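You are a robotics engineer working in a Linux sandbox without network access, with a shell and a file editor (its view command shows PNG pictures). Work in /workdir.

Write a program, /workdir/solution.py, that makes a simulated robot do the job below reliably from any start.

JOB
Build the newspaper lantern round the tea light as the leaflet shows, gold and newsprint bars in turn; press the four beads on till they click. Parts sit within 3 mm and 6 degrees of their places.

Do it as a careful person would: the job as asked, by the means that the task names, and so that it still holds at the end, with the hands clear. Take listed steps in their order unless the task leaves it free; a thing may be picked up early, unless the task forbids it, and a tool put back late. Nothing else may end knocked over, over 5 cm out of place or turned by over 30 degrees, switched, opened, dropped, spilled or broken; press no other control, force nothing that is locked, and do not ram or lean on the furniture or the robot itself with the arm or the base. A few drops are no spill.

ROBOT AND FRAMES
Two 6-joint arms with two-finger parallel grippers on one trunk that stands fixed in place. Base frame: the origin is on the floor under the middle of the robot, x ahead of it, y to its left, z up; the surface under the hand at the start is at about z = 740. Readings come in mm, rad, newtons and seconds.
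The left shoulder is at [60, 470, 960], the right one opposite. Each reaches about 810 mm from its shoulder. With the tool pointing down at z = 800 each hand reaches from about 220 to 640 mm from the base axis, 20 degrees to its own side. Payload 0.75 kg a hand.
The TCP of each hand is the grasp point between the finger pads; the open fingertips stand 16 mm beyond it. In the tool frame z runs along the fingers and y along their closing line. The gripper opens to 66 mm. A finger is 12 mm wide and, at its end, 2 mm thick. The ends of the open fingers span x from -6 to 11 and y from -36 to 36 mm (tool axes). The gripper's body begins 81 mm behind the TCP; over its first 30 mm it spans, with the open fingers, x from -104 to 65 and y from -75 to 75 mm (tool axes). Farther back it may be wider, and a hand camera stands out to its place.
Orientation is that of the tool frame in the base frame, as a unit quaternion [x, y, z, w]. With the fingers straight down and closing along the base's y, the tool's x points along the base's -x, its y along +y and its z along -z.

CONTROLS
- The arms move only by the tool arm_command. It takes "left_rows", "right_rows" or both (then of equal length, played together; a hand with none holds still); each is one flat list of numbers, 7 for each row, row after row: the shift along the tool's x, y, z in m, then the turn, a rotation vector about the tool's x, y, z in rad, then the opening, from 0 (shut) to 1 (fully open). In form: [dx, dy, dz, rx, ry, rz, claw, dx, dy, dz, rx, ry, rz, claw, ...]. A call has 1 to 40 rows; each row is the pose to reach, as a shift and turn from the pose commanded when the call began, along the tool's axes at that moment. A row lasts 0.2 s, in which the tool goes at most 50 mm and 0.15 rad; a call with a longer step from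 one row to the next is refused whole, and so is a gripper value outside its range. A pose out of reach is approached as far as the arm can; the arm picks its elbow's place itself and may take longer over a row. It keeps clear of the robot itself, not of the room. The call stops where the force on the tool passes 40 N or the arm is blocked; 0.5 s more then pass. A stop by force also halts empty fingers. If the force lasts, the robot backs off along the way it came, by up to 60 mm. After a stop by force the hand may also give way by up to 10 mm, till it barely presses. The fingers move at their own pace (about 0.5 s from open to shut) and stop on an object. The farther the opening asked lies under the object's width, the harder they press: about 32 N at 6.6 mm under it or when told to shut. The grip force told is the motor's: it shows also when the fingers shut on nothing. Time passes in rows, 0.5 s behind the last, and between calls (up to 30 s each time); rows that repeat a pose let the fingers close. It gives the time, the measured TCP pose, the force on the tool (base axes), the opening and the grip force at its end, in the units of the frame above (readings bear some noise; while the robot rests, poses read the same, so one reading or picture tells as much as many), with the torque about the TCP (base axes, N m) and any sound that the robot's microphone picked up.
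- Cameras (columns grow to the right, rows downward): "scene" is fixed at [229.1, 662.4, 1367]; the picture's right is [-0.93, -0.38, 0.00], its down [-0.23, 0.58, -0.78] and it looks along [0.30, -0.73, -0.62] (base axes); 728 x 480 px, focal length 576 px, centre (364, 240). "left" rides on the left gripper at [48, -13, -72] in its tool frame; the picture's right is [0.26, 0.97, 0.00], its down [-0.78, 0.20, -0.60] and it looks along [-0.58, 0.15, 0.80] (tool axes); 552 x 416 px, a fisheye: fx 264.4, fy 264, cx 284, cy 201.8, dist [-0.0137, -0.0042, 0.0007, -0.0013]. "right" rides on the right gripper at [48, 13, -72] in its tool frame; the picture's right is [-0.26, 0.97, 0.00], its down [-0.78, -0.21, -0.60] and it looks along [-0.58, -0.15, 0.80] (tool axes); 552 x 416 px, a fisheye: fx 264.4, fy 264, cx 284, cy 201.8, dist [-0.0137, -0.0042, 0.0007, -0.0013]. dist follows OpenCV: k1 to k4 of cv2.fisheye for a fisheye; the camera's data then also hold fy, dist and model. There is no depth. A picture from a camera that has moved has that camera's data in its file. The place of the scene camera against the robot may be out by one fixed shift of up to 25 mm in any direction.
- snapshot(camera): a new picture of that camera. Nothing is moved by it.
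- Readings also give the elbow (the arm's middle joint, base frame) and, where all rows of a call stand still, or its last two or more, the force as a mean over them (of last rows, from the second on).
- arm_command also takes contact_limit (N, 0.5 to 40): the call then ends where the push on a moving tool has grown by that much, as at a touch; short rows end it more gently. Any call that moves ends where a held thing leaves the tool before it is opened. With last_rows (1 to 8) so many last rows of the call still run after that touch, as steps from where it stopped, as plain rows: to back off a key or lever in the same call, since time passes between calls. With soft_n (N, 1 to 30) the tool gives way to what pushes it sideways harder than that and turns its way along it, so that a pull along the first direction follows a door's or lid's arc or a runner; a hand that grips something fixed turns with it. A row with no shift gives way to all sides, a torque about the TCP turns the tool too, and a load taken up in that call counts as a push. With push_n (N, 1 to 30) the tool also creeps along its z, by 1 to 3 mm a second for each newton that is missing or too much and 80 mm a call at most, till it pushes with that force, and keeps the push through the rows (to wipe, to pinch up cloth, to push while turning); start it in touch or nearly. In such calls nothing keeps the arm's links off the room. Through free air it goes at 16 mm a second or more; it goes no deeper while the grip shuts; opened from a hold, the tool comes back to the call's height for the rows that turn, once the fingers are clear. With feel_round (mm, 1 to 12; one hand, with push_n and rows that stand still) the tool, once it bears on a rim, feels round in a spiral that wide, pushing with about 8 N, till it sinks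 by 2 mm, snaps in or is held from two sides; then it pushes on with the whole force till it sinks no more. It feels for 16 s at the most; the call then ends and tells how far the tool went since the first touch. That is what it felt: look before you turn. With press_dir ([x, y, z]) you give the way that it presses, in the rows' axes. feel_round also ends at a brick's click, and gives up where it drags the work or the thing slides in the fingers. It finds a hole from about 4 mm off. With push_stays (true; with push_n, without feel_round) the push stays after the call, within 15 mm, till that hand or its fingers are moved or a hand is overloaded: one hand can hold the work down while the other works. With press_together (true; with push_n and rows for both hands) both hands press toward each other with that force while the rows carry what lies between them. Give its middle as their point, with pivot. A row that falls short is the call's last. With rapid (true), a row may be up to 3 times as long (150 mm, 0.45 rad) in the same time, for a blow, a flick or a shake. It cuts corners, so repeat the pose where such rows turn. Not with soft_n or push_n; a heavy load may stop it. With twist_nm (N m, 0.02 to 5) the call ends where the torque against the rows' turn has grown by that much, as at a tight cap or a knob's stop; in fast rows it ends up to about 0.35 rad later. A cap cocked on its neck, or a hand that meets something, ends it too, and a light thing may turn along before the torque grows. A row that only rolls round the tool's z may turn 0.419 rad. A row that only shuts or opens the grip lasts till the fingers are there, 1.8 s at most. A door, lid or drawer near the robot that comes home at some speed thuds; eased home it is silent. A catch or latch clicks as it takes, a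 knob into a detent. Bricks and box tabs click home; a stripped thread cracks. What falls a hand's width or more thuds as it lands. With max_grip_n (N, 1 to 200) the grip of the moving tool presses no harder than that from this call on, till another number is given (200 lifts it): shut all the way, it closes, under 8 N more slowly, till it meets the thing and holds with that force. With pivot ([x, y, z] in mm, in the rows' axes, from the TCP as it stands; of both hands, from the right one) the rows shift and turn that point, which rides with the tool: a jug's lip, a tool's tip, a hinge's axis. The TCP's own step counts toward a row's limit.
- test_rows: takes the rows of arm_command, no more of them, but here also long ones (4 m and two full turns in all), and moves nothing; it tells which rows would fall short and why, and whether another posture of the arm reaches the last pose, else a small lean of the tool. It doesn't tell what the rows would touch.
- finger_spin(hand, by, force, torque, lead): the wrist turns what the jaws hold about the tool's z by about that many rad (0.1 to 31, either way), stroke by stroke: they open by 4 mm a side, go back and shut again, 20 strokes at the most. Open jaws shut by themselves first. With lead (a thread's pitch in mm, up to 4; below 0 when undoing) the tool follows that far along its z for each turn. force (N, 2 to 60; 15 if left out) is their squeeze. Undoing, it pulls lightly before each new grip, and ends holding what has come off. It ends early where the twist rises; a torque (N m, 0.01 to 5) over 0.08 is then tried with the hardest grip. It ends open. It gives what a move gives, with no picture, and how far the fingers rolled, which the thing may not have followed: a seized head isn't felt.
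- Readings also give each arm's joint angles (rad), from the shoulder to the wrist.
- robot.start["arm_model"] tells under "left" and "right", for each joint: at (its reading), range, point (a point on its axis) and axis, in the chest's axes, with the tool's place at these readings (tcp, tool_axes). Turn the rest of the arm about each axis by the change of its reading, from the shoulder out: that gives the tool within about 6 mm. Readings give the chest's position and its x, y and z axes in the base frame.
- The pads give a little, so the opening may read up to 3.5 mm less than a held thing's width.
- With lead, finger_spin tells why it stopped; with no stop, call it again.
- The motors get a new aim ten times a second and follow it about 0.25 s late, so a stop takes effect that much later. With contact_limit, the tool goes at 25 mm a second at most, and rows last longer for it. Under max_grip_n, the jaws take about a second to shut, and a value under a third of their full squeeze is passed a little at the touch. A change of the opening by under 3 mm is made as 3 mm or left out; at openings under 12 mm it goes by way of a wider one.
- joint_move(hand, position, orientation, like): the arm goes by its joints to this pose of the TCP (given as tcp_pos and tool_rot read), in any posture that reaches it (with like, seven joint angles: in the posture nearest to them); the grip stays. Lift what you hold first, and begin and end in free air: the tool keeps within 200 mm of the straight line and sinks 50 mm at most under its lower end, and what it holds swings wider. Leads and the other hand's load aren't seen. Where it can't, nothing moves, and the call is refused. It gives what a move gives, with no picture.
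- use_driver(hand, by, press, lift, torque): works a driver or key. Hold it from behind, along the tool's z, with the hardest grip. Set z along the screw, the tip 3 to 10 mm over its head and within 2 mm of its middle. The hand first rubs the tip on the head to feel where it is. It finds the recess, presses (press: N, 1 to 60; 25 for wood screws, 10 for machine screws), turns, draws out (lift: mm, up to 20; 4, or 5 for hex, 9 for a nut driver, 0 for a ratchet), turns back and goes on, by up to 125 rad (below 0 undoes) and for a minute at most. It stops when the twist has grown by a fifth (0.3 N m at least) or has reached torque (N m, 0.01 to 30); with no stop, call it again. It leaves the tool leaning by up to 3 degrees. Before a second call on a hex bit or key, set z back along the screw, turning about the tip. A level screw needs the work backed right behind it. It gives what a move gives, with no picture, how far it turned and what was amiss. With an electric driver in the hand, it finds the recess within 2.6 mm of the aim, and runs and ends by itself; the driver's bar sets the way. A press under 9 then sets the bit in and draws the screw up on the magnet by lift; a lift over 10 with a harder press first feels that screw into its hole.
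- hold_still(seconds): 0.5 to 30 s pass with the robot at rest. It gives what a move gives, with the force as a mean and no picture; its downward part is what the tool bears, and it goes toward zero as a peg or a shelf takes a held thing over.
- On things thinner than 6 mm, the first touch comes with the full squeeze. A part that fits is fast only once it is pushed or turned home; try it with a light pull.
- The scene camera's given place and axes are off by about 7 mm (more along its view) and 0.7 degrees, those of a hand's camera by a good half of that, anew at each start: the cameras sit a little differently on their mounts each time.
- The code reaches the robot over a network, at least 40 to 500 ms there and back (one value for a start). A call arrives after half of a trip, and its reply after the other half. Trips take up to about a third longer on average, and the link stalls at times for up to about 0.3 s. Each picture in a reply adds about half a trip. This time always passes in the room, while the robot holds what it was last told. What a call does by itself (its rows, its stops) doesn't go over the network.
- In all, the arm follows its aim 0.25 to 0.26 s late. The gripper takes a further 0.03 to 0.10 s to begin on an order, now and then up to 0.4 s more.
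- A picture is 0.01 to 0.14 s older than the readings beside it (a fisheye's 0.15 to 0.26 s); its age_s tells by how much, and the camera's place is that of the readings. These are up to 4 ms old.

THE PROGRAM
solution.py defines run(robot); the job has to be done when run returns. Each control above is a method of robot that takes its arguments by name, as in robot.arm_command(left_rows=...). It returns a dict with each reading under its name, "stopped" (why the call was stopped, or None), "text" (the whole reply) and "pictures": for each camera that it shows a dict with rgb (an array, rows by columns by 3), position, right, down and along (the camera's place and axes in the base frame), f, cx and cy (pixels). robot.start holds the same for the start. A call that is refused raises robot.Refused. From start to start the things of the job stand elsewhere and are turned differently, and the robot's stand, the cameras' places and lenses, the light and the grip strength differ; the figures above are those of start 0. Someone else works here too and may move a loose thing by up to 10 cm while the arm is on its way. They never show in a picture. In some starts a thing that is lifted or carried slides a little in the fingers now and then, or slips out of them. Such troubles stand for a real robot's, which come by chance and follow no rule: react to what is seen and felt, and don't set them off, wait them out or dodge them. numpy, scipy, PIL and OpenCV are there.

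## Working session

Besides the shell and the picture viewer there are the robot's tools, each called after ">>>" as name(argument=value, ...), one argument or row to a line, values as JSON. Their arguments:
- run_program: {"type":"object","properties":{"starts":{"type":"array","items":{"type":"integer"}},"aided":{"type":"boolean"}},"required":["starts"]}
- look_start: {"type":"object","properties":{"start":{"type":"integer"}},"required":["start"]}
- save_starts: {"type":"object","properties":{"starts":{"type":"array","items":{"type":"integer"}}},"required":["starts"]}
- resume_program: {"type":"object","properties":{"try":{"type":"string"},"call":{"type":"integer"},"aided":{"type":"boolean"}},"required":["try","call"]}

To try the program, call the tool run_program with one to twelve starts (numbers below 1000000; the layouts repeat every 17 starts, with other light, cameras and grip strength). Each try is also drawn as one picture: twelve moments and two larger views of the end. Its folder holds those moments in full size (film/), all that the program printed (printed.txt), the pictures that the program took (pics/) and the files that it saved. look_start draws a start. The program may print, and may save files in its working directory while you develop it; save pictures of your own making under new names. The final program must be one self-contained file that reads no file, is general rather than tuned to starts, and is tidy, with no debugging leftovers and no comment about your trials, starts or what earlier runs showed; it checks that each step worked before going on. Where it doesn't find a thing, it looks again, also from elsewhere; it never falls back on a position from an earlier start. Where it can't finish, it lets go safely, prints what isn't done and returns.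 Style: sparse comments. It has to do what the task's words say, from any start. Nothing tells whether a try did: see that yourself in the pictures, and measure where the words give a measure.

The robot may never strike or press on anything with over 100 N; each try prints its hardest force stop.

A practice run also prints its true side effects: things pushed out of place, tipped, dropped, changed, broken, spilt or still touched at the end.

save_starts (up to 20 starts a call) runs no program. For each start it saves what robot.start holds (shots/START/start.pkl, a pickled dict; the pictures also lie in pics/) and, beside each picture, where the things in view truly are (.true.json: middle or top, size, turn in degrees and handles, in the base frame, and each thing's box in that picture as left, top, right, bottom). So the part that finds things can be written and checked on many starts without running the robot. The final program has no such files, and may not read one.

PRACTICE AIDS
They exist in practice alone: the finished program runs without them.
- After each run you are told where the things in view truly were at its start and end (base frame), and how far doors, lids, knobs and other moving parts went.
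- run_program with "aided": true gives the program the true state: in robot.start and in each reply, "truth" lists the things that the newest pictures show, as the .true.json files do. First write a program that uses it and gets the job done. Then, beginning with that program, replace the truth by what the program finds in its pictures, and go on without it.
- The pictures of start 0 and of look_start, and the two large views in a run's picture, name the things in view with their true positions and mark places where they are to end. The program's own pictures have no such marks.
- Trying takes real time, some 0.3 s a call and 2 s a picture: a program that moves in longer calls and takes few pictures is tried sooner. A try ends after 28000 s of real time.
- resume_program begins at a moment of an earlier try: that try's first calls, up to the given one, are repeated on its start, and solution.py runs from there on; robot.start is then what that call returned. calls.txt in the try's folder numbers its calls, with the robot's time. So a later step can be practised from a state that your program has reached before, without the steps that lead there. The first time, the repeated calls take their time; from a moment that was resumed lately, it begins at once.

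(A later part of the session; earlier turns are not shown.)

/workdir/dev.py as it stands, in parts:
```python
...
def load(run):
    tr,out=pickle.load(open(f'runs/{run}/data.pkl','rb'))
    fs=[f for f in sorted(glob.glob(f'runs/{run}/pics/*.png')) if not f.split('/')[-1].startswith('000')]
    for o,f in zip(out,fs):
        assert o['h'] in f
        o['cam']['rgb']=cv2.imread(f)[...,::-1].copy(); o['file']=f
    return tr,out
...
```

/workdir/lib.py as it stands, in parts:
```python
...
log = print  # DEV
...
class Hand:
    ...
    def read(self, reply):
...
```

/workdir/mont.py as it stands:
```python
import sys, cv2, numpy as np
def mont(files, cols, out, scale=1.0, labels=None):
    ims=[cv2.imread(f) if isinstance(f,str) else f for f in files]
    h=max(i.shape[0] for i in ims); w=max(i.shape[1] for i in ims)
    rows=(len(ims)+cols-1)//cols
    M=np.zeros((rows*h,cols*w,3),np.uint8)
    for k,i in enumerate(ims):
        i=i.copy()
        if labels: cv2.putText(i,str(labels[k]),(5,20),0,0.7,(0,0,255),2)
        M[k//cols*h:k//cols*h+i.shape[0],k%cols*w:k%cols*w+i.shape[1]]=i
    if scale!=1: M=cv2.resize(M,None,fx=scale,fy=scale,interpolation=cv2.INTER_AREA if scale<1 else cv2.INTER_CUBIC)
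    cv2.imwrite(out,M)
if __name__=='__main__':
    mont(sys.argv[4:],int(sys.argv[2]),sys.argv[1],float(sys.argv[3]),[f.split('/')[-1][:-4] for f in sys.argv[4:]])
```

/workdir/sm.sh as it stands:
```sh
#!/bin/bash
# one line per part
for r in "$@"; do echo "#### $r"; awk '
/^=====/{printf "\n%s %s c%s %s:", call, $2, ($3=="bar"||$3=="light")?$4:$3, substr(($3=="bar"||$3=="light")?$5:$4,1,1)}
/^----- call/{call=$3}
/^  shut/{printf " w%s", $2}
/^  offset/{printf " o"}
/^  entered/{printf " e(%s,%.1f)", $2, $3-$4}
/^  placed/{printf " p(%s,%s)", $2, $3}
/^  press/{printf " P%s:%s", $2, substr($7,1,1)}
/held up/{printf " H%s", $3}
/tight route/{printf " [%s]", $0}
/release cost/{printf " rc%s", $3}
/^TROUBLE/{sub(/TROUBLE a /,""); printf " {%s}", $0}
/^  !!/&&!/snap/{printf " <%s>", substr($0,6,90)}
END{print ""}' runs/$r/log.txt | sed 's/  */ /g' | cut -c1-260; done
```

```bash
cd /workdir && cat src/g_kinds.py src/h_see.py src/c_models.py
```

```text
# ---------------------------------------------------------------- the parts

def sphere(count):
    """Directions spread evenly all round."""
    z, a = 1 - (2 * np.arange(count) + 1) / count, np.arange(count) * 2.39996
    return np.c_[np.sqrt(1 - z * z) * np.cos(a), np.sqrt(1 - z * z) * np.sin(a), z]


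def grip_at(x, depth, tilt, heading=0.0):
    """The tool's pose on a part, with the lower corner of the fingertips at that depth."""
    return pose(rz(heading) @ ry(tilt) @ DOWN, (x, 0, depth + 4.9 * abs(np.sin(tilt)))) @ shift(*-TIP)


class Hold:
    """A way to hold parts.

    widths: the least and the most that the gripper reads in it; wide, loose: the openings to come down over a
    part and to let it go; grips: tool poses on the part, each with its cost.
    """

    def __init__(self, widths, wide, loose, grips):
        self.widths, self.wide, self.loose = widths, wide, loose
        self.grips, self.fees = (np.array(a) for a in zip(*grips))


class Kind:
    """What all parts of one sort share.

    period: the turn after which it looks the same, 0 if it is round; under: from its origin down to its underside;
    mouth: the height at which it meets its place; clear: the agreement with pictures that leaves no doubt;
    holds: the first is for building, the others only for setting it down elsewhere.
    """

    def __init__(self, name, count, shape, bulk, period, under, mouth, clear, holds):
        self.name, self.count, self.shape, self.bulk, self.period = name, count, shape, bulk, period
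        self.under, self.mouth, self.clear, self.holds, self.hold = under, mouth, clear, holds, holds[0]
        self.turns = np.array([pose(rz(a)) for a in np.arange(0, TAU - 0.01, period or TAU / 24)])
        if period:
            self.turns = np.vstack([self.turns, self.turns @ pose(rx(np.pi))])
        self.holes = [solid for solid in shape if solid.stuff == HOLE]
        many = np.repeat(bulk, 100 // len(bulk) + 1, 0)
        ways = sphere(len(many))[np.arange(len(many)) * 37 % len(many)]
        skin, halo = many[:, :3] + 0.75 * many[:, 3:] * ways, many[:, :3] + (many[:, 3:] + 11) * unit(ways * (1, 1, 0))
        halo = halo[(cdist(halo, bulk[:, :3]) - bulk[:, 3]).min(1) > 8]
        self.probes = np.vstack([skin, halo])
        self.signs = np.r_[np.full(len(skin), 1 / len(skin)), np.full(len(halo), -0.6 / len(halo))]


TILTS = np.arange(-0.9, 0.65, 0.1)
BY_RODS = Hold((3, 6), 19, 12,
               [(grip_at(x, depth, tilt), (x / 22) ** 2 + (tilt / 0.6) ** 2 + (depth + 5))
                for depth in (-5, -2.5) for x in (-18, -9, 0, 9, 18) for tilt in TILTS if abs(x - 16 * np.tan(tilt)) < 22])
ASKEW = Hold((3, 13.5), 24, 22,
             [(pose(rx(side * roll)) @ grip_at(x, -4.5, tilt), (x / 22) ** 2 + (tilt / 0.6) ** 2 + fee)
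              for roll, fee in ((0, 0), (0.25, 0.5), (0.5, 2), (1.05, 0), (1.2, 0.5), (1.35, 2), (1.55, 6))
              for side in (-1, 1) for x in (-14, 0, 14) for tilt in TILTS[1::2] if abs(x - 16 * np.tan(tilt)) < 22])
BY_EYE = Hold((15, 22), 33, 28,
              [(grip_at(x, -4.5, tilt, heading), 1 + (heading / 0.8) ** 2 + (tilt / 0.6) ** 2)
               for x in (-SPAN, SPAN) for heading in np.arange(-0.9, 1, 0.3) for tilt in TILTS[1::2]])


def bar_kind(name, stuff):
    shape = ([Cylinder((x, 0, -6.7), (x, 0, 6.7), EYE_RADIUS, stuff) for x in (-SPAN, SPAN)]
             + [Cylinder((-33, 0, z), (33, 0, z), 2.95, stuff, rims=False) for z in (-3.3, 3.3)]
             + [Spot((x, 0, 6.7 * side), side * UP, 3.4) for x in (-SPAN, SPAN) for side in (-1, 1)])
    bulk = balls([circle(6.5, 8, x, 0, z) for x in (-SPAN, SPAN) for z in (-3.5, 3.5)]
                 + [np.linspace((-30, 0, z), (30, 0, z), 11) for z in (-3.5, 3.5)], 3.5)
    return Kind(name, 4, shape, bulk, np.pi, 7, POST_TOP, 0.62, (BY_RODS, ASKEW, BY_EYE))


GOLD_BAR, NEWS_BAR = bar_kind('gold bar', GOLD), bar_kind('newsprint bar', NEWS)
BARS = (GOLD_BAR, NEWS_BAR)
CROWN = Kind('crown', 1,
             [Cylinder((x, y, -4), (x, y, 4), EYE_RADIUS, GOLD) for x, y in POSTS]
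             + [Cylinder((*p * 0.58, 0), (*p * 0.85, 0), 3, GOLD, rims=False) for p in POSTS]
             + hoop(32.5, 4, -2, RED) + hoop(32.5, 4, 2, RED),
             np.vstack([balls([circle(6, 8, *p) for p in POSTS], 4), balls([circle(32.5, 40, z=z) for z in (-2, 2)], 2),
                        balls([(*p * s, 0) for p in POSTS for s in (0.64, 0.72, 0.8)], 3)]),
             np.pi / 2, 4, POST_TOP, 0.4,
             [Hold((1.5, 5.5), 18, 10,
                   [(pose(rz(a)) @ grip_at(32.5, -3.3, tilt, heading), (a / 0.5) ** 2 + (tilt / 0.4) ** 2)
                    for a in (-0.35, 0, 0.35) for heading in (-np.pi / 2, np.pi / 2) for tilt in TILTS[1::2]])])
LIGHT = Kind('tea light', 1,
             [Cylinder((0, 0, 0), (0, 0, 18), 19, WHITE), Cylinder((0, 0, 18), (0, 0, 34), 3, GOLD, rims=False)],
             balls([circle(15, 16, z=4), circle(15, 16, z=14), circle(8, 8, z=14), (0, 0, 24), (0, 0, 32)], 4),
             0, 0, FOOT_TOP + 4.5, 0.55,
             [Hold((32, 39), 51, 44, [(grip_at(0, 7, tilt), (tilt / 0.5) ** 2) for tilt in TILTS])])
BY_SIDES = Hold((12, 19), 28, 23,
                [(pose(ry(tilt) @ DOWN) @ shift(-TIP[0], 0, -13), min((tilt / 0.7) ** 2, 3 * abs(tilt)) + 1.4 * (tilt > 1.1))
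                 for tilt in np.arange(-3.15, 3.1, 0.15)])
ANYHOW = Hold((12, 19), 24, 23, [(pose(), 2.5)])
BEAD = Kind('bead', 4, [Ball((0, 0, 0), BEAD_RADIUS, GREEN)], balls([(0, 0, 0)], BEAD_RADIUS),
            0, 7, POST_TOP, 0.44, [BY_SIDES])
KINDS = (CROWN, LIGHT, NEWS_BAR, GOLD_BAR, BEAD)


class Part:
    def __init__(self, kind):
        self.kind, self.rest, self.views, self.sides = kind, pose(), [], []
        self.hand = self.hold = self.grasp = self.goal = self.seat = self.giver = None
        self.handled = self.misses = self.presses = 0
        self.studied = self.plain = self.steady = self.clicked = self.done = False

    @property
    def place(self):
        return self.hand.tool @ self.grasp if self.hand else self.rest

    @place.setter
    def place(self, place):
        self.rest = place
        if self.hand:
            self.grasp = inv(self.hand.tool) @ place

    @property
    def body(self):
        return self.kind.shape, self.place

    @property
    def bulk(self):
        return moved(self.place, self.kind.bulk)


# ---------------------------------------------------------------- finding things in pictures

def plane(xs, ys, z):
    """Points of a level plane as a picture: x along the rows, y down the columns."""
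    return np.stack(np.broadcast_arrays(xs[None, :], ys[:, None], float(z)), -1)


def find_site(view):
    """The rough pose of the board and the foot, from a view whose camera is given in the base frame."""
    xs, ys, table = np.arange(0, 1000, 5.0), np.arange(-800, 800, 5.0), 740 + BOARD_THICK
    maps = np.zeros((len(ys), len(xs), 2), np.float32)
    for k, (stuff, z) in enumerate(((BLUE, table), (BROWN, table + FOOT_TOP))):
        pixels = view.project(plane(xs, ys, z))
        maps[..., k] = view.sample((view.level > -0.95) * (view.likeness(stuff, 0.12) - 0.3), pixels) * view.shows(pixels)
    best = (-np.inf,)
    for yaw in np.arange(-0.4, 0.41, 0.05):
        x, y, _ = np.moveaxis(plane(np.arange(-250, 251, 5.0), np.arange(-380, 381, 5.0), 0) @ rz(yaw), -1, 0)
        foot, out = beyond_foot(x, y) < 0, beyond_board(x, y)
        pattern = np.float32(np.dstack([(out < 0) * 1.0 - (out > 0) * (out < 50) - 4 * foot, 3 * foot]))
        _, score, _, (i, j) = cv2.minMaxLoc(cv2.matchTemplate(maps, pattern, cv2.TM_CCORR))
        best = max(best, (score, yaw, xs[i] + 250, ys[j] + 380))
    return pose(rz(best[1]), (*best[2:], table))


SURFACE = plane(np.arange(-204, 301, 2.0), np.arange(-480, 481, 2.0), 0)
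SURFACE[..., 2] = blur(floor_height(SURFACE[..., 0], SURFACE[..., 1]), 3)


def top_view(kind, views, known):
    """How much each spot of the work surface looks like a part of this kind, leaving out the known balls."""
    points, total, weights = SURFACE + (kind.under + kind.bulk[:, 2].mean()) * UP, 0, 0.03
    for view in views:
        free, eye = view.free.copy(), view.camera[:3, 3]
        radii = (known[:, 3] + 1.5) * view.focal[0] / np.linalg.norm(known[:, :3] - eye, axis=1)
        for (x, y), radius in zip(view.project(known[:, :3]), radii):
            cv2.circle(free, (round(x), round(y)), round(radius) + 1, 0, -1)
        pixels, away = view.project(points), eye - points
        weight = view.shows(pixels, 4) * view.sample(free, pixels) * (230 * away[..., 2] / np.sum(away ** 2, -1)) ** 2
        total, weights = total + weight * np.sqrt(view.sample(view.evidence(kind), pixels)), weights + weight
    return cv2.morphologyEx(np.float32((total / weights) ** 2), cv2.MORPH_TOPHAT, np.ones((21, 21)))


def likely_spots(kind, views, known, count):
    """Where the footprint of a kind fits the top view best: x, y and yaw."""
    top, grid = top_view(kind, views, known), plane(*[np.arange(-84, 85, 2.0)] * 2, 0)
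    best, yaws = np.zeros(top.shape), np.zeros(top.shape)
    for yaw in np.arange(0, kind.period + 0.01, 0.08):
        away = (cdist(grid[..., :2].reshape(-1, 2), kind.bulk[:, :2] @ rz(-yaw)[:2, :2]) - kind.bulk[:, 3]).min(1)
        inside, around = away < 0, (away > 4) & (away < 12)
        score = cv2.filter2D(top, -1, np.float32(inside / inside.sum() - around / around.sum()).reshape(grid.shape[:2]))
        yaws[score > best], best = yaw, np.maximum(best, score)
    spots = []
    while len(spots) < count and best.max() > 0.15:
        at = np.unravel_index(np.argmax(best), best.shape)
        spots.append(np.r_[SURFACE[at][:2], yaws[at]])
        local = (SURFACE - SURFACE[at]) @ rz(yaws[at])
        best[np.hypot(np.maximum(np.abs(local[..., 0]) - kind.bulk[:, 0].max(), 0), local[..., 1]) < 14] = 0
    return spots


def resting(kind, spots, roll):
    """The poses in which a part with that roll comes to lie at many spots (x, y, yaw)."""
    points, radii = kind.bulk[:, :3] @ rx(roll).T, kind.bulk[:, 3]
    if kind is BEAD:
        points, radii = points - kind.under * UP, 0 * radii
    c, s = np.cos(spots[:, 2:]), np.sin(spots[:, 2:])
    x, y = spots[:, :1] + c * points[:, 0] - s * points[:, 1], spots[:, 1:2] + s * points[:, 0] + c * points[:, 1]
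    need = radii - BOARD_THICK
    for out, top in ((beyond_board(x, y), 0), (beyond_foot(x, y), FOOT_TOP)):
        need = np.where(out < radii, top + np.sqrt(np.maximum(radii ** 2 - np.maximum(out, 0) ** 2, 0)), need)
    pitches = np.arange(-0.3, 0.31, 0.025) if kind in BARS else np.zeros(1)
    heights = ((need - points[:, 2])[:, None] + pitches[:, None] * points[:, 0]).max(2)
    lowest = np.argmin(heights + np.abs(pitches), 1)
    places = np.tile(np.eye(4), (len(spots), 1, 1))
    places[:, :3, :3] = Rotation.from_euler('ZYX', np.c_[spots[:, 2], pitches[lowest], np.full(len(spots), roll)]).as_matrix()
    places[:, :3, 3] = np.c_[spots[:, :2], heights.min(1)]
    return places


def rings(centres, normals, radius):
    across = unit(np.cross(normals, (0.31, 0.53, 0.79)))
    return np.array([centres + x * across + y * np.cross(normals, across) for x, y, _ in circle(radius, 10)])


def hole_darkness(view, centres, normals):
    """How much darker than its surround the mouth of each of many holes shows, and how squarely it is seen."""
    inside, around = (np.array([view.sample(view.level, view.project(points)) for points in rings(centres, normals, radius)])
                      for radius in (1.4, 4.8))
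    pixels, facing = view.project(centres), np.sum(unit(view.camera[:3, 3] - centres) * normals, -1)
    return np.percentile(around, 25, axis=0) - inside.mean(0), facing * view.shows(pixels) * view.sample(view.free, pixels)


def agreement(kind, views, places):
    """For each of many poses: how well the part's looks show on it and not beside it, and how well its holes show."""
    def placed(points):
        return np.array(points) @ places[:, :3, :3].transpose(0, 2, 1) + places[:, None, :3, 3]

    probes, looks, seen, holes = placed(kind.probes), 0, 0.1, 0
    for view in views:
        pixels, near = view.project(probes), (230 / np.linalg.norm(view.camera[:3, 3] - places[0, :3, 3])) ** 2
        weight = near * view.shows(pixels) * view.sample(view.free, pixels)
        looks, seen = looks + (weight * view.sample(view.evidence(kind), pixels)) @ kind.signs, seen + weight.mean(1)
        if kind.holes:
            centres = placed([hole.centre for hole in kind.holes])
            dark, facing = hole_darkness(view, centres, placed([h.centre + h.axes[:, 2] for h in kind.holes]) - centres)
            holes = holes + near / 2 * np.sum(np.clip((facing - 0.25) / 0.4, 0, 1) * (np.clip(dark / 0.8, 0, 1) - 0.25), 1)
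    return (looks + holes) / seen


def spot_of(place):
    return np.r_[place[:2, 3], yaw_of(place)]


def lay(kind, views, spot, rolls=(0, 0.25, -0.25, 0.5, -0.5, np.pi / 2)):
    """How well the best resting pose near a spot (x, y, yaw) agrees with the views, and that pose."""
    steps = np.arange(-3, 4)
    grid = np.stack(np.meshgrid(steps, steps, steps / 60 if kind.period else [0]), -1).reshape(-1, 3)
    views, best = [view for view in views if view.shows(view.project((*spot[:2], 0)), -20)], (-np.inf,)
    for roll in rolls if kind in BARS else (0,):
        centre = spot
        for step in (2.5, 0.8):
            places = resting(kind, centre + step * grid, roll)
            score = agreement(kind, views, places) - 2e-3 * np.linalg.norm(grid * (1, 1, 60), axis=1)
            centre, place = centre + step * grid[np.argmax(score)], places[np.argmax(score)]
        level = np.ptp(floor_height(*moved(place, kind.bulk)[:, :2].T)) == 0
        score = score.max() - (0.3 if level else 0.01) * np.sin(2 * abs(roll))
        if score > best[0]:
            best = score, place
    return best


NORMALS = sphere(3000)


class Disc:
    """The circle that a bead makes in a view, sought within some reach of where its centre is expected."""

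    def __init__(self, view, others, centre, reach):
        eye = view.camera[:3, 3]
        axes, far = swing(UP, centre - eye), np.linalg.norm(centre - eye)
        pixel = far / view.focal[0]
        radius = BEAD_RADIUS - 0.4 * pixel
        grid = plane(*[np.arange(-reach - 12, reach + 12.1, 0.5)] * 2, 0)
        away, pixels = np.linalg.norm(grid, axis=-1), view.project(centre + grid @ axes.T)
        green = view.sample(np.clip(view.green / (view.rgb[..., 1] + 12) / 0.12 - 0.6, 0, 1), pixels) * view.shows(pixels)
        near = away[2 * reach:-2 * reach, 2 * reach:-2 * reach]
        fill = cv2.filter2D(green, -1, np.float32((2.0 * (near < radius) - (near < 12)) / np.sum(near < radius)))
        at = np.unravel_index(np.argmax(fill - 0.08 * (away / reach) ** 2 - (away > reach)), fill.shape)
        guess = found = grid[at] + radius * UP
        ways, offsets, stiffness = circle(1, 48), np.arange(-3.5, 2.6, 0.1), np.diag([0.25, 0.25, 11])
        for width in np.maximum((1.2, 0.6, 0.35, 0.25), pixel / 2):
            pixels = view.project(centre + (found * (1, 1, 0) + ways[:, None] * (found[2] + offsets)[:, None]) @ axes.T)
            profiles = view.sample(view.green, pixels)
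            fall = -30 * pixel * gaussian_filter1d(profiles, 8 * pixel, 1, order=1, mode='nearest')
            outside = np.array([np.interp(offsets + 2 * pixel, offsets, profile) for profile in profiles])
            score = np.maximum(fall - np.maximum(outside, 0), 0)
            k = np.argmax(score * np.exp(-0.5 * (offsets / (2 * width + 0.5)) ** 2), 1)
            peak = fall * np.exp(-0.5 * ((offsets - offsets[k, None]) / (1.5 * pixel)) ** 2)
            peak = np.maximum(peak - 0.7 * peak.max(1, keepdims=True), 1e-9)
            misses = peak @ offsets / peak.sum(1)
            strength = np.minimum(score[np.arange(len(k)), k] / 12, 1) * view.shows(pixels[:, -1])
            weight = strength / (1 + (misses / width / np.where(misses > 0, 2, 1)) ** 2) ** 2 / (2 * width) ** 2
            weighted = (ways + UP).T * weight
            step = np.linalg.solve(weighted @ (ways + UP) + stiffness, weighted @ misses + stiffness @ (guess - found))
            found = found + step
        self.cover = np.mean((np.abs(misses - (ways + UP) @ step) < 1.5 * width) & (strength > 0.3))
        self.view, self.others, self.fill, self.ray = view, others, fill[at], unit(centre + axes[:, :2] @ found[:2] - eye)
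        self.expected, self.centre = centre, eye + self.ray * far * radius / found[2]
        along = np.outer(self.ray, self.ray)
        self.weight = self.cover ** 2 * ((np.eye(3) - along) / (0.2 + pixel / 4) ** 2 + along / (0.018 * far) ** 2)

    def hole_signs(self, turn):
        """How much speaks for or against the bead's hole in each of the NORMALS of a frame."""
        view, normals, eye = self.view, NORMALS @ turn.T, self.view.camera[:3, 3]
        mouths = eye + self.ray * np.linalg.norm(self.expected - eye) + BEAD.under * normals
        inside, around = (view.sample(view.shade, view.project(rings(mouths, normals, radius))) for radius in (1.5, 4.7))
        dark = np.percentile(around, 15, axis=0) - inside.mean(0)
        rays = (rings(self.expected + BEAD.under * normals, normals, 3)[::2] - eye).reshape(-1, 3)
        free = np.all((cast(self.others, eye, unit(rays))[0] > np.linalg.norm(rays, axis=1) - 3).reshape(-1, len(normals)), 0)
        return free * np.clip((-normals @ self.ray - 0.2) / 0.3, 0, 1) * (np.clip(dark, 0, 0.8) - 0.06)


class BeadFit:
    """Like Fit, for a bead, whose outline tells nothing of its turn."""

    def __init__(self, sights, guess, spread, reaches, prior, hinge):
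        centre, axes = prior[:3, 3], (prior @ hinge)[:3, :3]
        discs = [Disc(view, others, guess[:3, 3], min(reaches[0], 14))
                 for view, _, others in sights if view.shows(view.project(centre))]
        self.discs = [disc for disc in discs if disc.cover > 0.25 and disc.fill > 0.2]
        stiffness, move = axes / np.square(spread[:3]) @ axes.T, np.zeros(3)
        shares = np.ones(len(self.discs))
        for _ in range(3 if self.discs else 0):
            weights = [share * disc.weight for share, disc in zip(shares, self.discs)]
            move = np.linalg.solve(sum(weights) + stiffness, sum(w @ (d.centre - centre) for w, d in zip(weights, self.discs)))
            shares = [1 / (1 + np.sum(np.cross(d.centre - centre - move, d.ray) ** 2) / 2) for d in self.discs]
        self.place, self.count = shift(*move) @ prior, 16 * len(self.discs)
        self.cover = max((min(1.0, 2 * disc.cover) * share for share, disc in zip(shares, self.discs)), default=0.0)

    def hole_signs(self, turn=np.eye(3)):
        return sum((disc.hole_signs(turn) for disc in self.discs), np.zeros(len(NORMALS)))


def hole_from(signs, least=0.08):
    """The direction from a bead's centre to its hole, if the signs are clear."""
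    log('  hole', round(signs.max(), 2), NORMALS[np.argmax(signs)])
    return unit(np.maximum(signs - 0.7 * signs.max(), 0) @ NORMALS) if signs.max() > least else None


# ---------------------------------------------------------------- the things

BLUE, TABLE, BROWN, DOWEL, GOLD, NEWS, RED, GREEN, WHITE, BLACK, HOLE, UNKNOWN = range(12)
# Looks of each stuff against the blue board: log(R/G), log(B/G), log(G).
LOOKS = np.array([(0, 0, 0), (0.36, -0.44, 0.27), (0.59, -0.5, -0.37), (0.4, -0.48, -0.04),
                  (0.41, -0.52, -0.15), (0.25, -0.23, 0.06), (0.8, -0.04, -0.7), (-0.58, -0.68, -0.2),
                  (0.23, -0.22, 0.37), (0.28, -0.24, -1.12), (0.38, -0.45, -1.3), (0.33, -0.38, 0.2)])

BOARD_THICK = 12.0
FOOT_HALF, FOOT_TOP = 60.0, 18.0
SPAN, POST_RADIUS, POST_TOP = 42.0, 2.5, 91.0
EYE_RADIUS, BAR_HEIGHT, BEAD_RADIUS = 10.0, 14.0, 9.0
POSTS = np.array([(x, y) for x in (-SPAN, SPAN) for y in (-SPAN, SPAN)])

# The site frame lies on the board's top under the middle of the foot, x along the board's short side.
TABLE_TOP = [box((-400, 500), (-700, 700), (-40, -BOARD_THICK), TABLE)]
BOARD = [box((-160, 120), (-280, 280), (-0.5, 0), BLUE)]
FOOT = ([box((-FOOT_HALF, FOOT_HALF), (-FOOT_HALF, FOOT_HALF), (0, FOOT_TOP), BROWN)]
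        + [Cylinder((x, y, FOOT_TOP), (x, y, POST_TOP - POST_RADIUS), POST_RADIUS, DOWEL, rims=False) for x, y in POSTS]
        + [Ball((x, y, POST_TOP - POST_RADIUS), POST_RADIUS, DOWEL) for x, y in POSTS]
        + hoop(23, 4.5, FOOT_TOP + 2, GOLD))
PEGS = [Cylinder((*p, 0), (*p, 10), 3.3, DOWEL) for a in (-64, 64) for b in (-35, 35) for p in ((a, b), (b, a))]


def finger(side, sections):
    return Hull([(x, side * y, z) for z, xs, ys in sections for x in xs for y in ys], BLACK)


FINGER_END = [(16, (-0.4, 9.4), (0, 0.8)), (-30, (-16.4, 19.1), (4.3, 20.1))]
FINGER_ROOT = [(-30.5, (-17, 18), (4.4, 20)), (-46, (-22, 30), (5, 24)), (-56, (-24, 32), (5, 24)), (-80, (-20, 22), (5, 24))]
FINGERS = {side: [finger(side, FINGER_END), finger(side, FINGER_ROOT)] for side in (-1, 1)}


def finger_bodies(tool, width):
    return [(FINGERS[side], tool @ shift(y=side * width / 2)) for side in (-1, 1)]
```

```bash
cd /workdir && cat > t57.py <<'E'
import pickle,sys,numpy as np
from aided import *
run=sys.argv[1]; a,b=int(sys.argv[2]),int(sys.argv[3])
book=pickle.load(open(f'runs/{run}/log.pkl','rb'))
last=None
for e in book:
    if not a<=e['n']<=b: continue
    row=[(t['name'][:12],t['centre'],t.get('yaw'),t.get('tilt')) for t in e['truth'] if t['name'] in('lantern foot',) or 'board' in t['name'] or 'mat' in t['name']]
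    if row!=last: print(e['n'],e['h'],row)
    last=row
E
python t57.py 034_start79 0 430 | cut -c1-200 | head -50
```

```text
0 left [('lantern foot', [458.0, -60.0, 797.0], -90.0, 0), ('blue work bo', [438.0, -60.0, 751.0], -90.0, 0)]
26 right [('blue work bo', [438.0, -60.0, 751.0], -90.0, 0), ('lantern foot', [458.0, -60.0, 797.0], -90.0, 0)]
46 left [('lantern foot', [458.0, -60.0, 797.0], -90.0, 0), ('blue work bo', [438.0, -60.0, 751.0], -90.0, 0)]
60 left [('lantern foot', [459.0, -61.0, 797.0], -90.0, 0), ('blue work bo', [438.0, -60.0, 751.0], -90.0, 0)]
64 right [('blue work bo', [438.0, -60.0, 751.0], -90.0, 0), ('lantern foot', [459.0, -61.0, 797.0], -90.0, 0)]
79 left [('lantern foot', [459.0, -61.0, 797.0], -90.0, 0), ('blue work bo', [438.0, -60.0, 751.0], -90.0, 0)]
119 left [('lantern foot', [458.0, -61.0, 797.0], -90.0, 0), ('blue work bo', [438.0, -60.0, 751.0], -90.0, 0)]
123 right [('blue work bo', [438.0, -60.0, 751.0], -90.0, 0), ('lantern foot', [458.0, -61.0, 797.0], -90.0, 0)]
133 left [('lantern foot', [458.0, -61.0, 797.0], -90.0, 0), ('blue work bo', [438.0, -60.0, 751.0], -90.0, 0)]
144 left [('lantern foot', [459.0, -60.0, 797.0], -90.0, 0), ('blue work bo', [438.0, -60.0, 751.0], -90.0, 0)]
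148 right [('lantern foot', [459.0, -60.0, 797.0], -90.0, 0)]
151 right [('lantern foot', [459.0, -60.0, 797.0], -90.0, 0), ('blue work bo', [438.0, -60.0, 751.0], -90.0, 0)]
198 left [('lantern foot', [458.0, -61.0, 797.0], -90.0, 0), ('blue work bo', [438.0, -60.0, 751.0], -90.0, 0)]
216 left [('blue work bo', [438.0, -60.0, 751.0], -90.0, 0), ('lantern foot', [458.0, -61.0, 797.0], -90.0, 0)]
222 left [('lantern foot', [458.0, -61.0, 797.0], -90.0, 0), ('blue work bo', [438.0, -60.0, 751.0], -90.0, 0)]
291 left [('lantern foot', [458.0, -60.0, 797.0], -90.0, 0), ('blue work bo', [438.0, -60.0, 751.0], -90.0, 0)]
331 right [('blue work bo', [438.0, -60.0, 751.0], -90.0, 0), ('lantern foot', [458.0, -60.0, 797.0], -90.0, 0)]
333 right [('lantern foot', [458.0, -60.0, 797.0], -90.0, 0), ('blue work bo', [438.0, -60.0, 751.0], -90.0, 0)]
336 right [('blue work bo', [438.0, -60.0, 751.0], -90.0, 0), ('lantern foot', [458.0, -60.0, 797.0], -90.0, 0)]
339 right [('lantern foot', [458.0, -60.0, 797.0], -90.0, 0), ('blue work bo', [438.0, -60.0, 751.0], -90.0, 0)]
377 right [('blue work bo', [438.0, -60.0, 751.0], -90.0, 0), ('lantern foot', [458.0, -60.0, 797.0], -90.0, 0)]
379 right [('lantern foot', [458.0, -60.0, 797.0], -90.0, 0), ('blue work bo', [438.0, -60.0, 751.0], -90.0, 0)]
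384 right [('blue work bo', [438.0, -60.0, 751.0], -90.0, 0), ('lantern foot', [458.0, -60.0, 797.0], -90.0, 0)]
386 right [('lantern foot', [458.0, -60.0, 797.0], -90.0, 0), ('blue work bo', [438.0, -60.0, 751.0], -90.0, 0)]
390 right [('blue work bo', [438.0, -60.0, 751.0], -90.0, 0), ('lantern foot', [458.0, -60.0, 797.0], -90.0, 0)]
393 right [('lantern foot', [458.0, -60.0, 797.0], -90.0, 0), ('blue work bo', [438.0, -60.0, 751.0], -90.0, 0)]
410 left [('lantern foot', [458.0, -61.0, 798.0], -90.0, 0), ('blue work bo', [438.0, -60.0, 751.0], -90.0, 0)]
411 right [('lantern foot', [458.0, -60.0, 798.0], -90.0, 0), ('blue work bo', [438.0, -60.0, 751.0], -90.0, 0)]
413 left [('lantern foot', [458.0, -60.0, 797.0], -89.0, 0), ('blue work bo', [438.0, -60.0, 751.0], -90.0, 0)]
416 right [('lantern foot', [459.0, -63.0, 801.0], -90.0, 3), ('blue work bo', [438.0, -60.0, 751.0], -90.0, 0)]
419 left [('lantern foot', [442.0, -53.0, 804.0], -82.0, 5), ('blue work bo', [438.0, -60.0, 751.0], -90.0, 0)]
```

```bash
cd /workdir && ./sm.sh 034_start79 034_start72 | cut -c1-220
```

```text
#### 034_start79

24 tea c0.3 r: H1.83 w36.0 rc0.5 o o e(0.79,-4.5) p(0.59,-0.39)
61 gold c0.1 r: w4.8 rc0.0 o o e(0.62,-9.1) p(0.86,0.96)
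96 gold c1.5 r: w4.8 rc0.8 o e(0.65,-9.7) p(0.84,0.94)
120 newsprint c0.1 r: w4.8 rc0.0 o e(1.47,-9.1) p(0.69,1.1)
145 newsprint c5.4 r: w5.0 rc1.2 o e(0.49,-9.1) p(0.87,2.12)
175 gold c0.6 r: w4.8 rc0.1 o e(1.15,-10.0) p(0.94,1.36)
204 gold c1.6 l: {gold bar is not where it was}
211 gold c1.6 l: w4.8 rc0.8 o e(0.62,-9.7) p(1.14,0.87)
235 newsprint c0.7 r: w4.8 rc0.2 o e(0.77,-9.0) p(0.83,1.79)
267 newsprint c1.5 l: w4.8 rc0.7 o e(0.39,-9.2) p(0.47,1.04)
292 crown c3.6 l: w3.0 rc1.2 o e(0.5,-10.8) p(1.88,2.83)
322 bead c0.5 r: w16.0 rc0.3 o e(0.93,-5.5) p(0.86,2.82) P0:T
374 bead c0.5 r: w16.2 rc0.6 o e(2.8,0.2) e(3.13,-4.4) e(3.2,-4.7) {bead does not go into its place} rc2.4 {bead was set down}
429 bead c0.6 r: w16.0 rcinf {bead was set down}
469 bead c0.7 r: w16.0 rc0.1 {TROUBLE the foot does not stand between its pegs} rc0.1 {TROUBLE the foot does not stand between its pegs} rc0.4 {TROUBLE the foot does not stand between its pegs} rc0.2 {TROUBLE the foot do
649 bead c0.9 r: w16.0 rc1.0 {TROUBLE the foot does not stand between its pegs} rc0.1 {TROUBLE the foot does not stand between its pegs} rc0.1 [ tight route [37.1 -4.9]] {TROUBLE the foot does not stand between its pegs}
#### 034_start72

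24 tea c1.6 r: w35.6 rc0.6 o e(0.7,-4.0) p(0.64,1.97)
47 gold c1.7 l: w4.8 rc1.1 o e(1.68,-9.4) p(0.66,-0.61)
75 gold c10.1 r: w16.5 rcinf {gold bar was set down}
94 gold c6.7 r: w11.5 rc1.8 {gold bar was set down}
111 gold c6.8 r: w11.5 rc1.8 {gold bar was set down}
128 gold c6.8 r: w4.2 rc1.8 o e(2.8,10.8) e(2.73,11.2) e(2.15,11.3) o {gold bar is not as it should be in the fingers} rcinf {gold bar was set down}
183 gold c6.8 r: w12.3 {gold bar was not caught}
202 gold c6.7 r: w4.2 rc2.3 o o e(2.07,-8.8) p(0.61,-0.42)
229 newsprint c2.5 l: w4.8 rc1.1 o e(0.51,-10.4) p(0.75,0.46)
257 newsprint c4.9 r: w4.8 rc1.0 o e(1.53,-11.2) p(0.89,2.19)
281 gold c1.0 r: w4.8 rc0.4 o e(1.24,-9.4) p(1.59,-0.36)
305 gold c4.9 r: w4.5 rc2.2 o H2.68 o e(3.29,0.4) e(2.26,-10.4) p(0.84,0.53)
342 newsprint c0.9 r: w4.8 rc0.1 o e(1.33,-11.8) p(0.5,1.37)
370 newsprint c2.7 l: w4.8 rc0.4 o e(0.65,-9.7) p(0.38,1.33)
398 crown c3.7 l: w3.1 rc1.3 o e(1.15,-10.4) p(0.91,1.14)
422 bead c0.6 r: w16.5 rc0.4 o e(0.81,-6.0) p(0.76,2.79) P0:T
480 bead c1.2 r: w16.5 rc1.5 o e(0.44,-5.5) p(0.21,3.27) P0:T
537 bead c1.6 l: w16.0 rc2.2 {bead was set down}
571 bead c1.5 l: w16.5 rc0.3 o e(0.6,-6.0) p(0.46,2.57) P0:T
618 bead c1.9 r: w16.2 rc1.3 o e(2.55,1.6) e(1.57,-3.3) p(0.24,2.73) P0:T
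```

```bash
cd /workdir && cat > t58.py <<'E'
import re,glob,numpy as np
np.set_printoptions(precision=1,suppress=True,linewidth=200)
for f in sorted(glob.glob('runs/03[1-4]_*/log.txt')):
    L=open(f).read().split('\n'); out=[]; cur=[]
    for i,l in enumerate(L):
        if l.startswith('  foot') :
            # previous fit line
            j=i-1
            if 'TRUE' in L[j] and 'bead' in L[j-1]:
                m=re.match(r'\s*\[(.*?)\] TRUE \[(.*?)\] yaw (\S+) tilt (\S+) call (\d+)',L[j])
                e=np.array(m[1].split(),float); t=np.array(m[2].split(),float)
                ft=np.array(re.match(r'\s*foot \[(.*?)\]',l)[1].split(),float)
                cur.append((int(m[5]),e-t-np.r_[ft[:2],0]*0,int(m[4])))
        if l.startswith('-----') and cur:
            out.append(cur); cur=[]
    print(f.split('/')[1],' | '.join(f"{c[0][0]} {np.mean([x[1] for x in c],0)} t{c[0][2]}" for c in out))
E
python t58.py; cat t42.py
```

```text
031_start53 417 [ 0.1 -1.1 -0.3] t5 | 468 [ 0.2 -0.8 -0.4] t2 | 545 [-0.3 -0.4  0.1] t2 | 621 [-0.3 -0.5  0.2] t3 | 712 [-0.2  0.2  0.3] t3
031_start59 359 [-1.4 -0.9 -0.5] t1 | 414 [-0.1 -0.4 -0.2] t4 | 471 [-0.2 -0.1  0.5] t6 | 590 [-0.5 -0.4  0.3] t1
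031_start64 338 [-0.2  0.2  0.6] t6 | 385 [ 0.3 -0.6  0.3] t6 | 439 [-0.2  0.4  0.8] t2 | 500 [2.4 0.8 0.2] t4
031_start65 433 [ 0.2 -0.4  0.2] t4 | 477 [-0.6 -0.2  0. ] t3 | 500 [-1.2 -0.7  0.7] t4 | 554 [-0.1 -1.4  0.7] t4 | 588 [ 1.  -0.3 -0.6] t4 | 640 [-1.3 -1.9  1.6] t6
032_start69 325 [-0.1 -0.   0.2] t4 | 402 [0.  0.2 0.1] t4 | 479 [ 0.1 -1.3  0.1] t7 | 637 [-0.2 -0.3  0. ] t3
032_start71 415 [ 0.1  0.3 -0.2] t6 | 477 [ 0.9 -0.1  0.3] t4 | 527 [ 0.9  0.3 -0.5] t7 | 581 [0.6 0.8 0.4] t7 | 674 [ 0.2 -0.2 -0.3] t7
032_start75 351 [-0.3  0.6  0.3] t3 | 411 [-0.9  0.4  1.4] t6 | 474 [-1.   2.2  1.6] t4 | 527 [-0.6  0.5  1. ] t3 | 556 [-0.6  0.5  2. ] t6 | 611 [-0.2 -0.2  0.4] t11
032_start79 
033_start75 
034_start72 447 [ 0.1 -0.4  0.1] t4 | 505 [0.2 0.  0.5] t6 | 596 [0.2 0.5 0.2] t2 | 644 [0.6 0.1 0.1] t7
034_start73 379 [ 0.2 -0.7 -0.4] t10 | 439 [0.3 0.9 0.6] t5 | 497 [ 0.5  0.4 -0.1] t3 | 554 [ 0.4  0.3 -0.3] t7
034_start76 335 [-0.6 -0.8  0.6] t4 | 386 [-0.6 -0.3  0. ] t9 | 446 [-0.5 -0.9 -0.2] t8 | 546 [-0.7 -0.5  0.6] t6
034_start79 347 [-1.4 -0.1  0.7] t6 | 401 [-2.4  0.6  0.4] t11
from vw import *
import sys
R=Run(sys.argv[1]); ims=[]
for n in map(int,sys.argv[2:]):
    v=R.view(n); b=v.b
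    ims.append(draw(v,[(BOARD+FOOT,pose())]+v.blockers[:2]+[(k.shape,p) for k,p,t in truth(b['truth'],b['S'])],scale=2))
mont(ims,2,'v/a.png',0.85)
```

```bash
cd /workdir && python t42.py 034_start79 404 405 410 411 && cat vw.py
```

```text
# viewer for logged pictures of a run
import pickle,glob,cv2,numpy as np
from lib import *
import lib; lib.log=lambda *a:None
from mont import mont
from dev import draw
np.set_printoptions(precision=2,suppress=True,linewidth=200)
from aided import truth,BYNAME
class Run:
    def __init__(s,run):
        s.run=run; s.book=pickle.load(open(f'runs/{run}/log.pkl','rb'))
        calls=[int(l.split()[0]) for l in open(f'runs/{run}/calls.txt') if 'snapshot' in l]
        fs=[f for f in sorted(glob.glob(f'runs/{run}/pics/*.png')) if not f.split('/')[-1].startswith('000')]
        s.files=dict(zip(calls,sorted(fs,key=lambda f:int(f.split('/')[-1].split('_')[0])))); s.by={b['n']:b for b in s.book}
    def view(s,n):
        b=s.by[n]; v=View(dict(b['cam'],rgb=cv2.imread(s.files[n])[...,::-1].copy()),b['camera']); i=int(b['h']=='right')
        v.blockers=finger_bodies(b['tools'][i],b['widths'][i])+finger_bodies(b['tools'][1-i],b['widths'][1-i])+[(PALM,b['tools'][1-i])]
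        v.b=b; return v
    def crop(s,n,p,r=50,scale=4):
        v=s.view(n); x,y=v.project(np.array(p,float)); im=v.rgb[...,::-1].astype('u1')
        return cv2.warpAffine(im,np.array([[scale,0,scale*(r-x)],[0,scale,scale*(r-y)]]),(2*r*scale,2*r*scale),flags=cv2.INTER_CUBIC)
```

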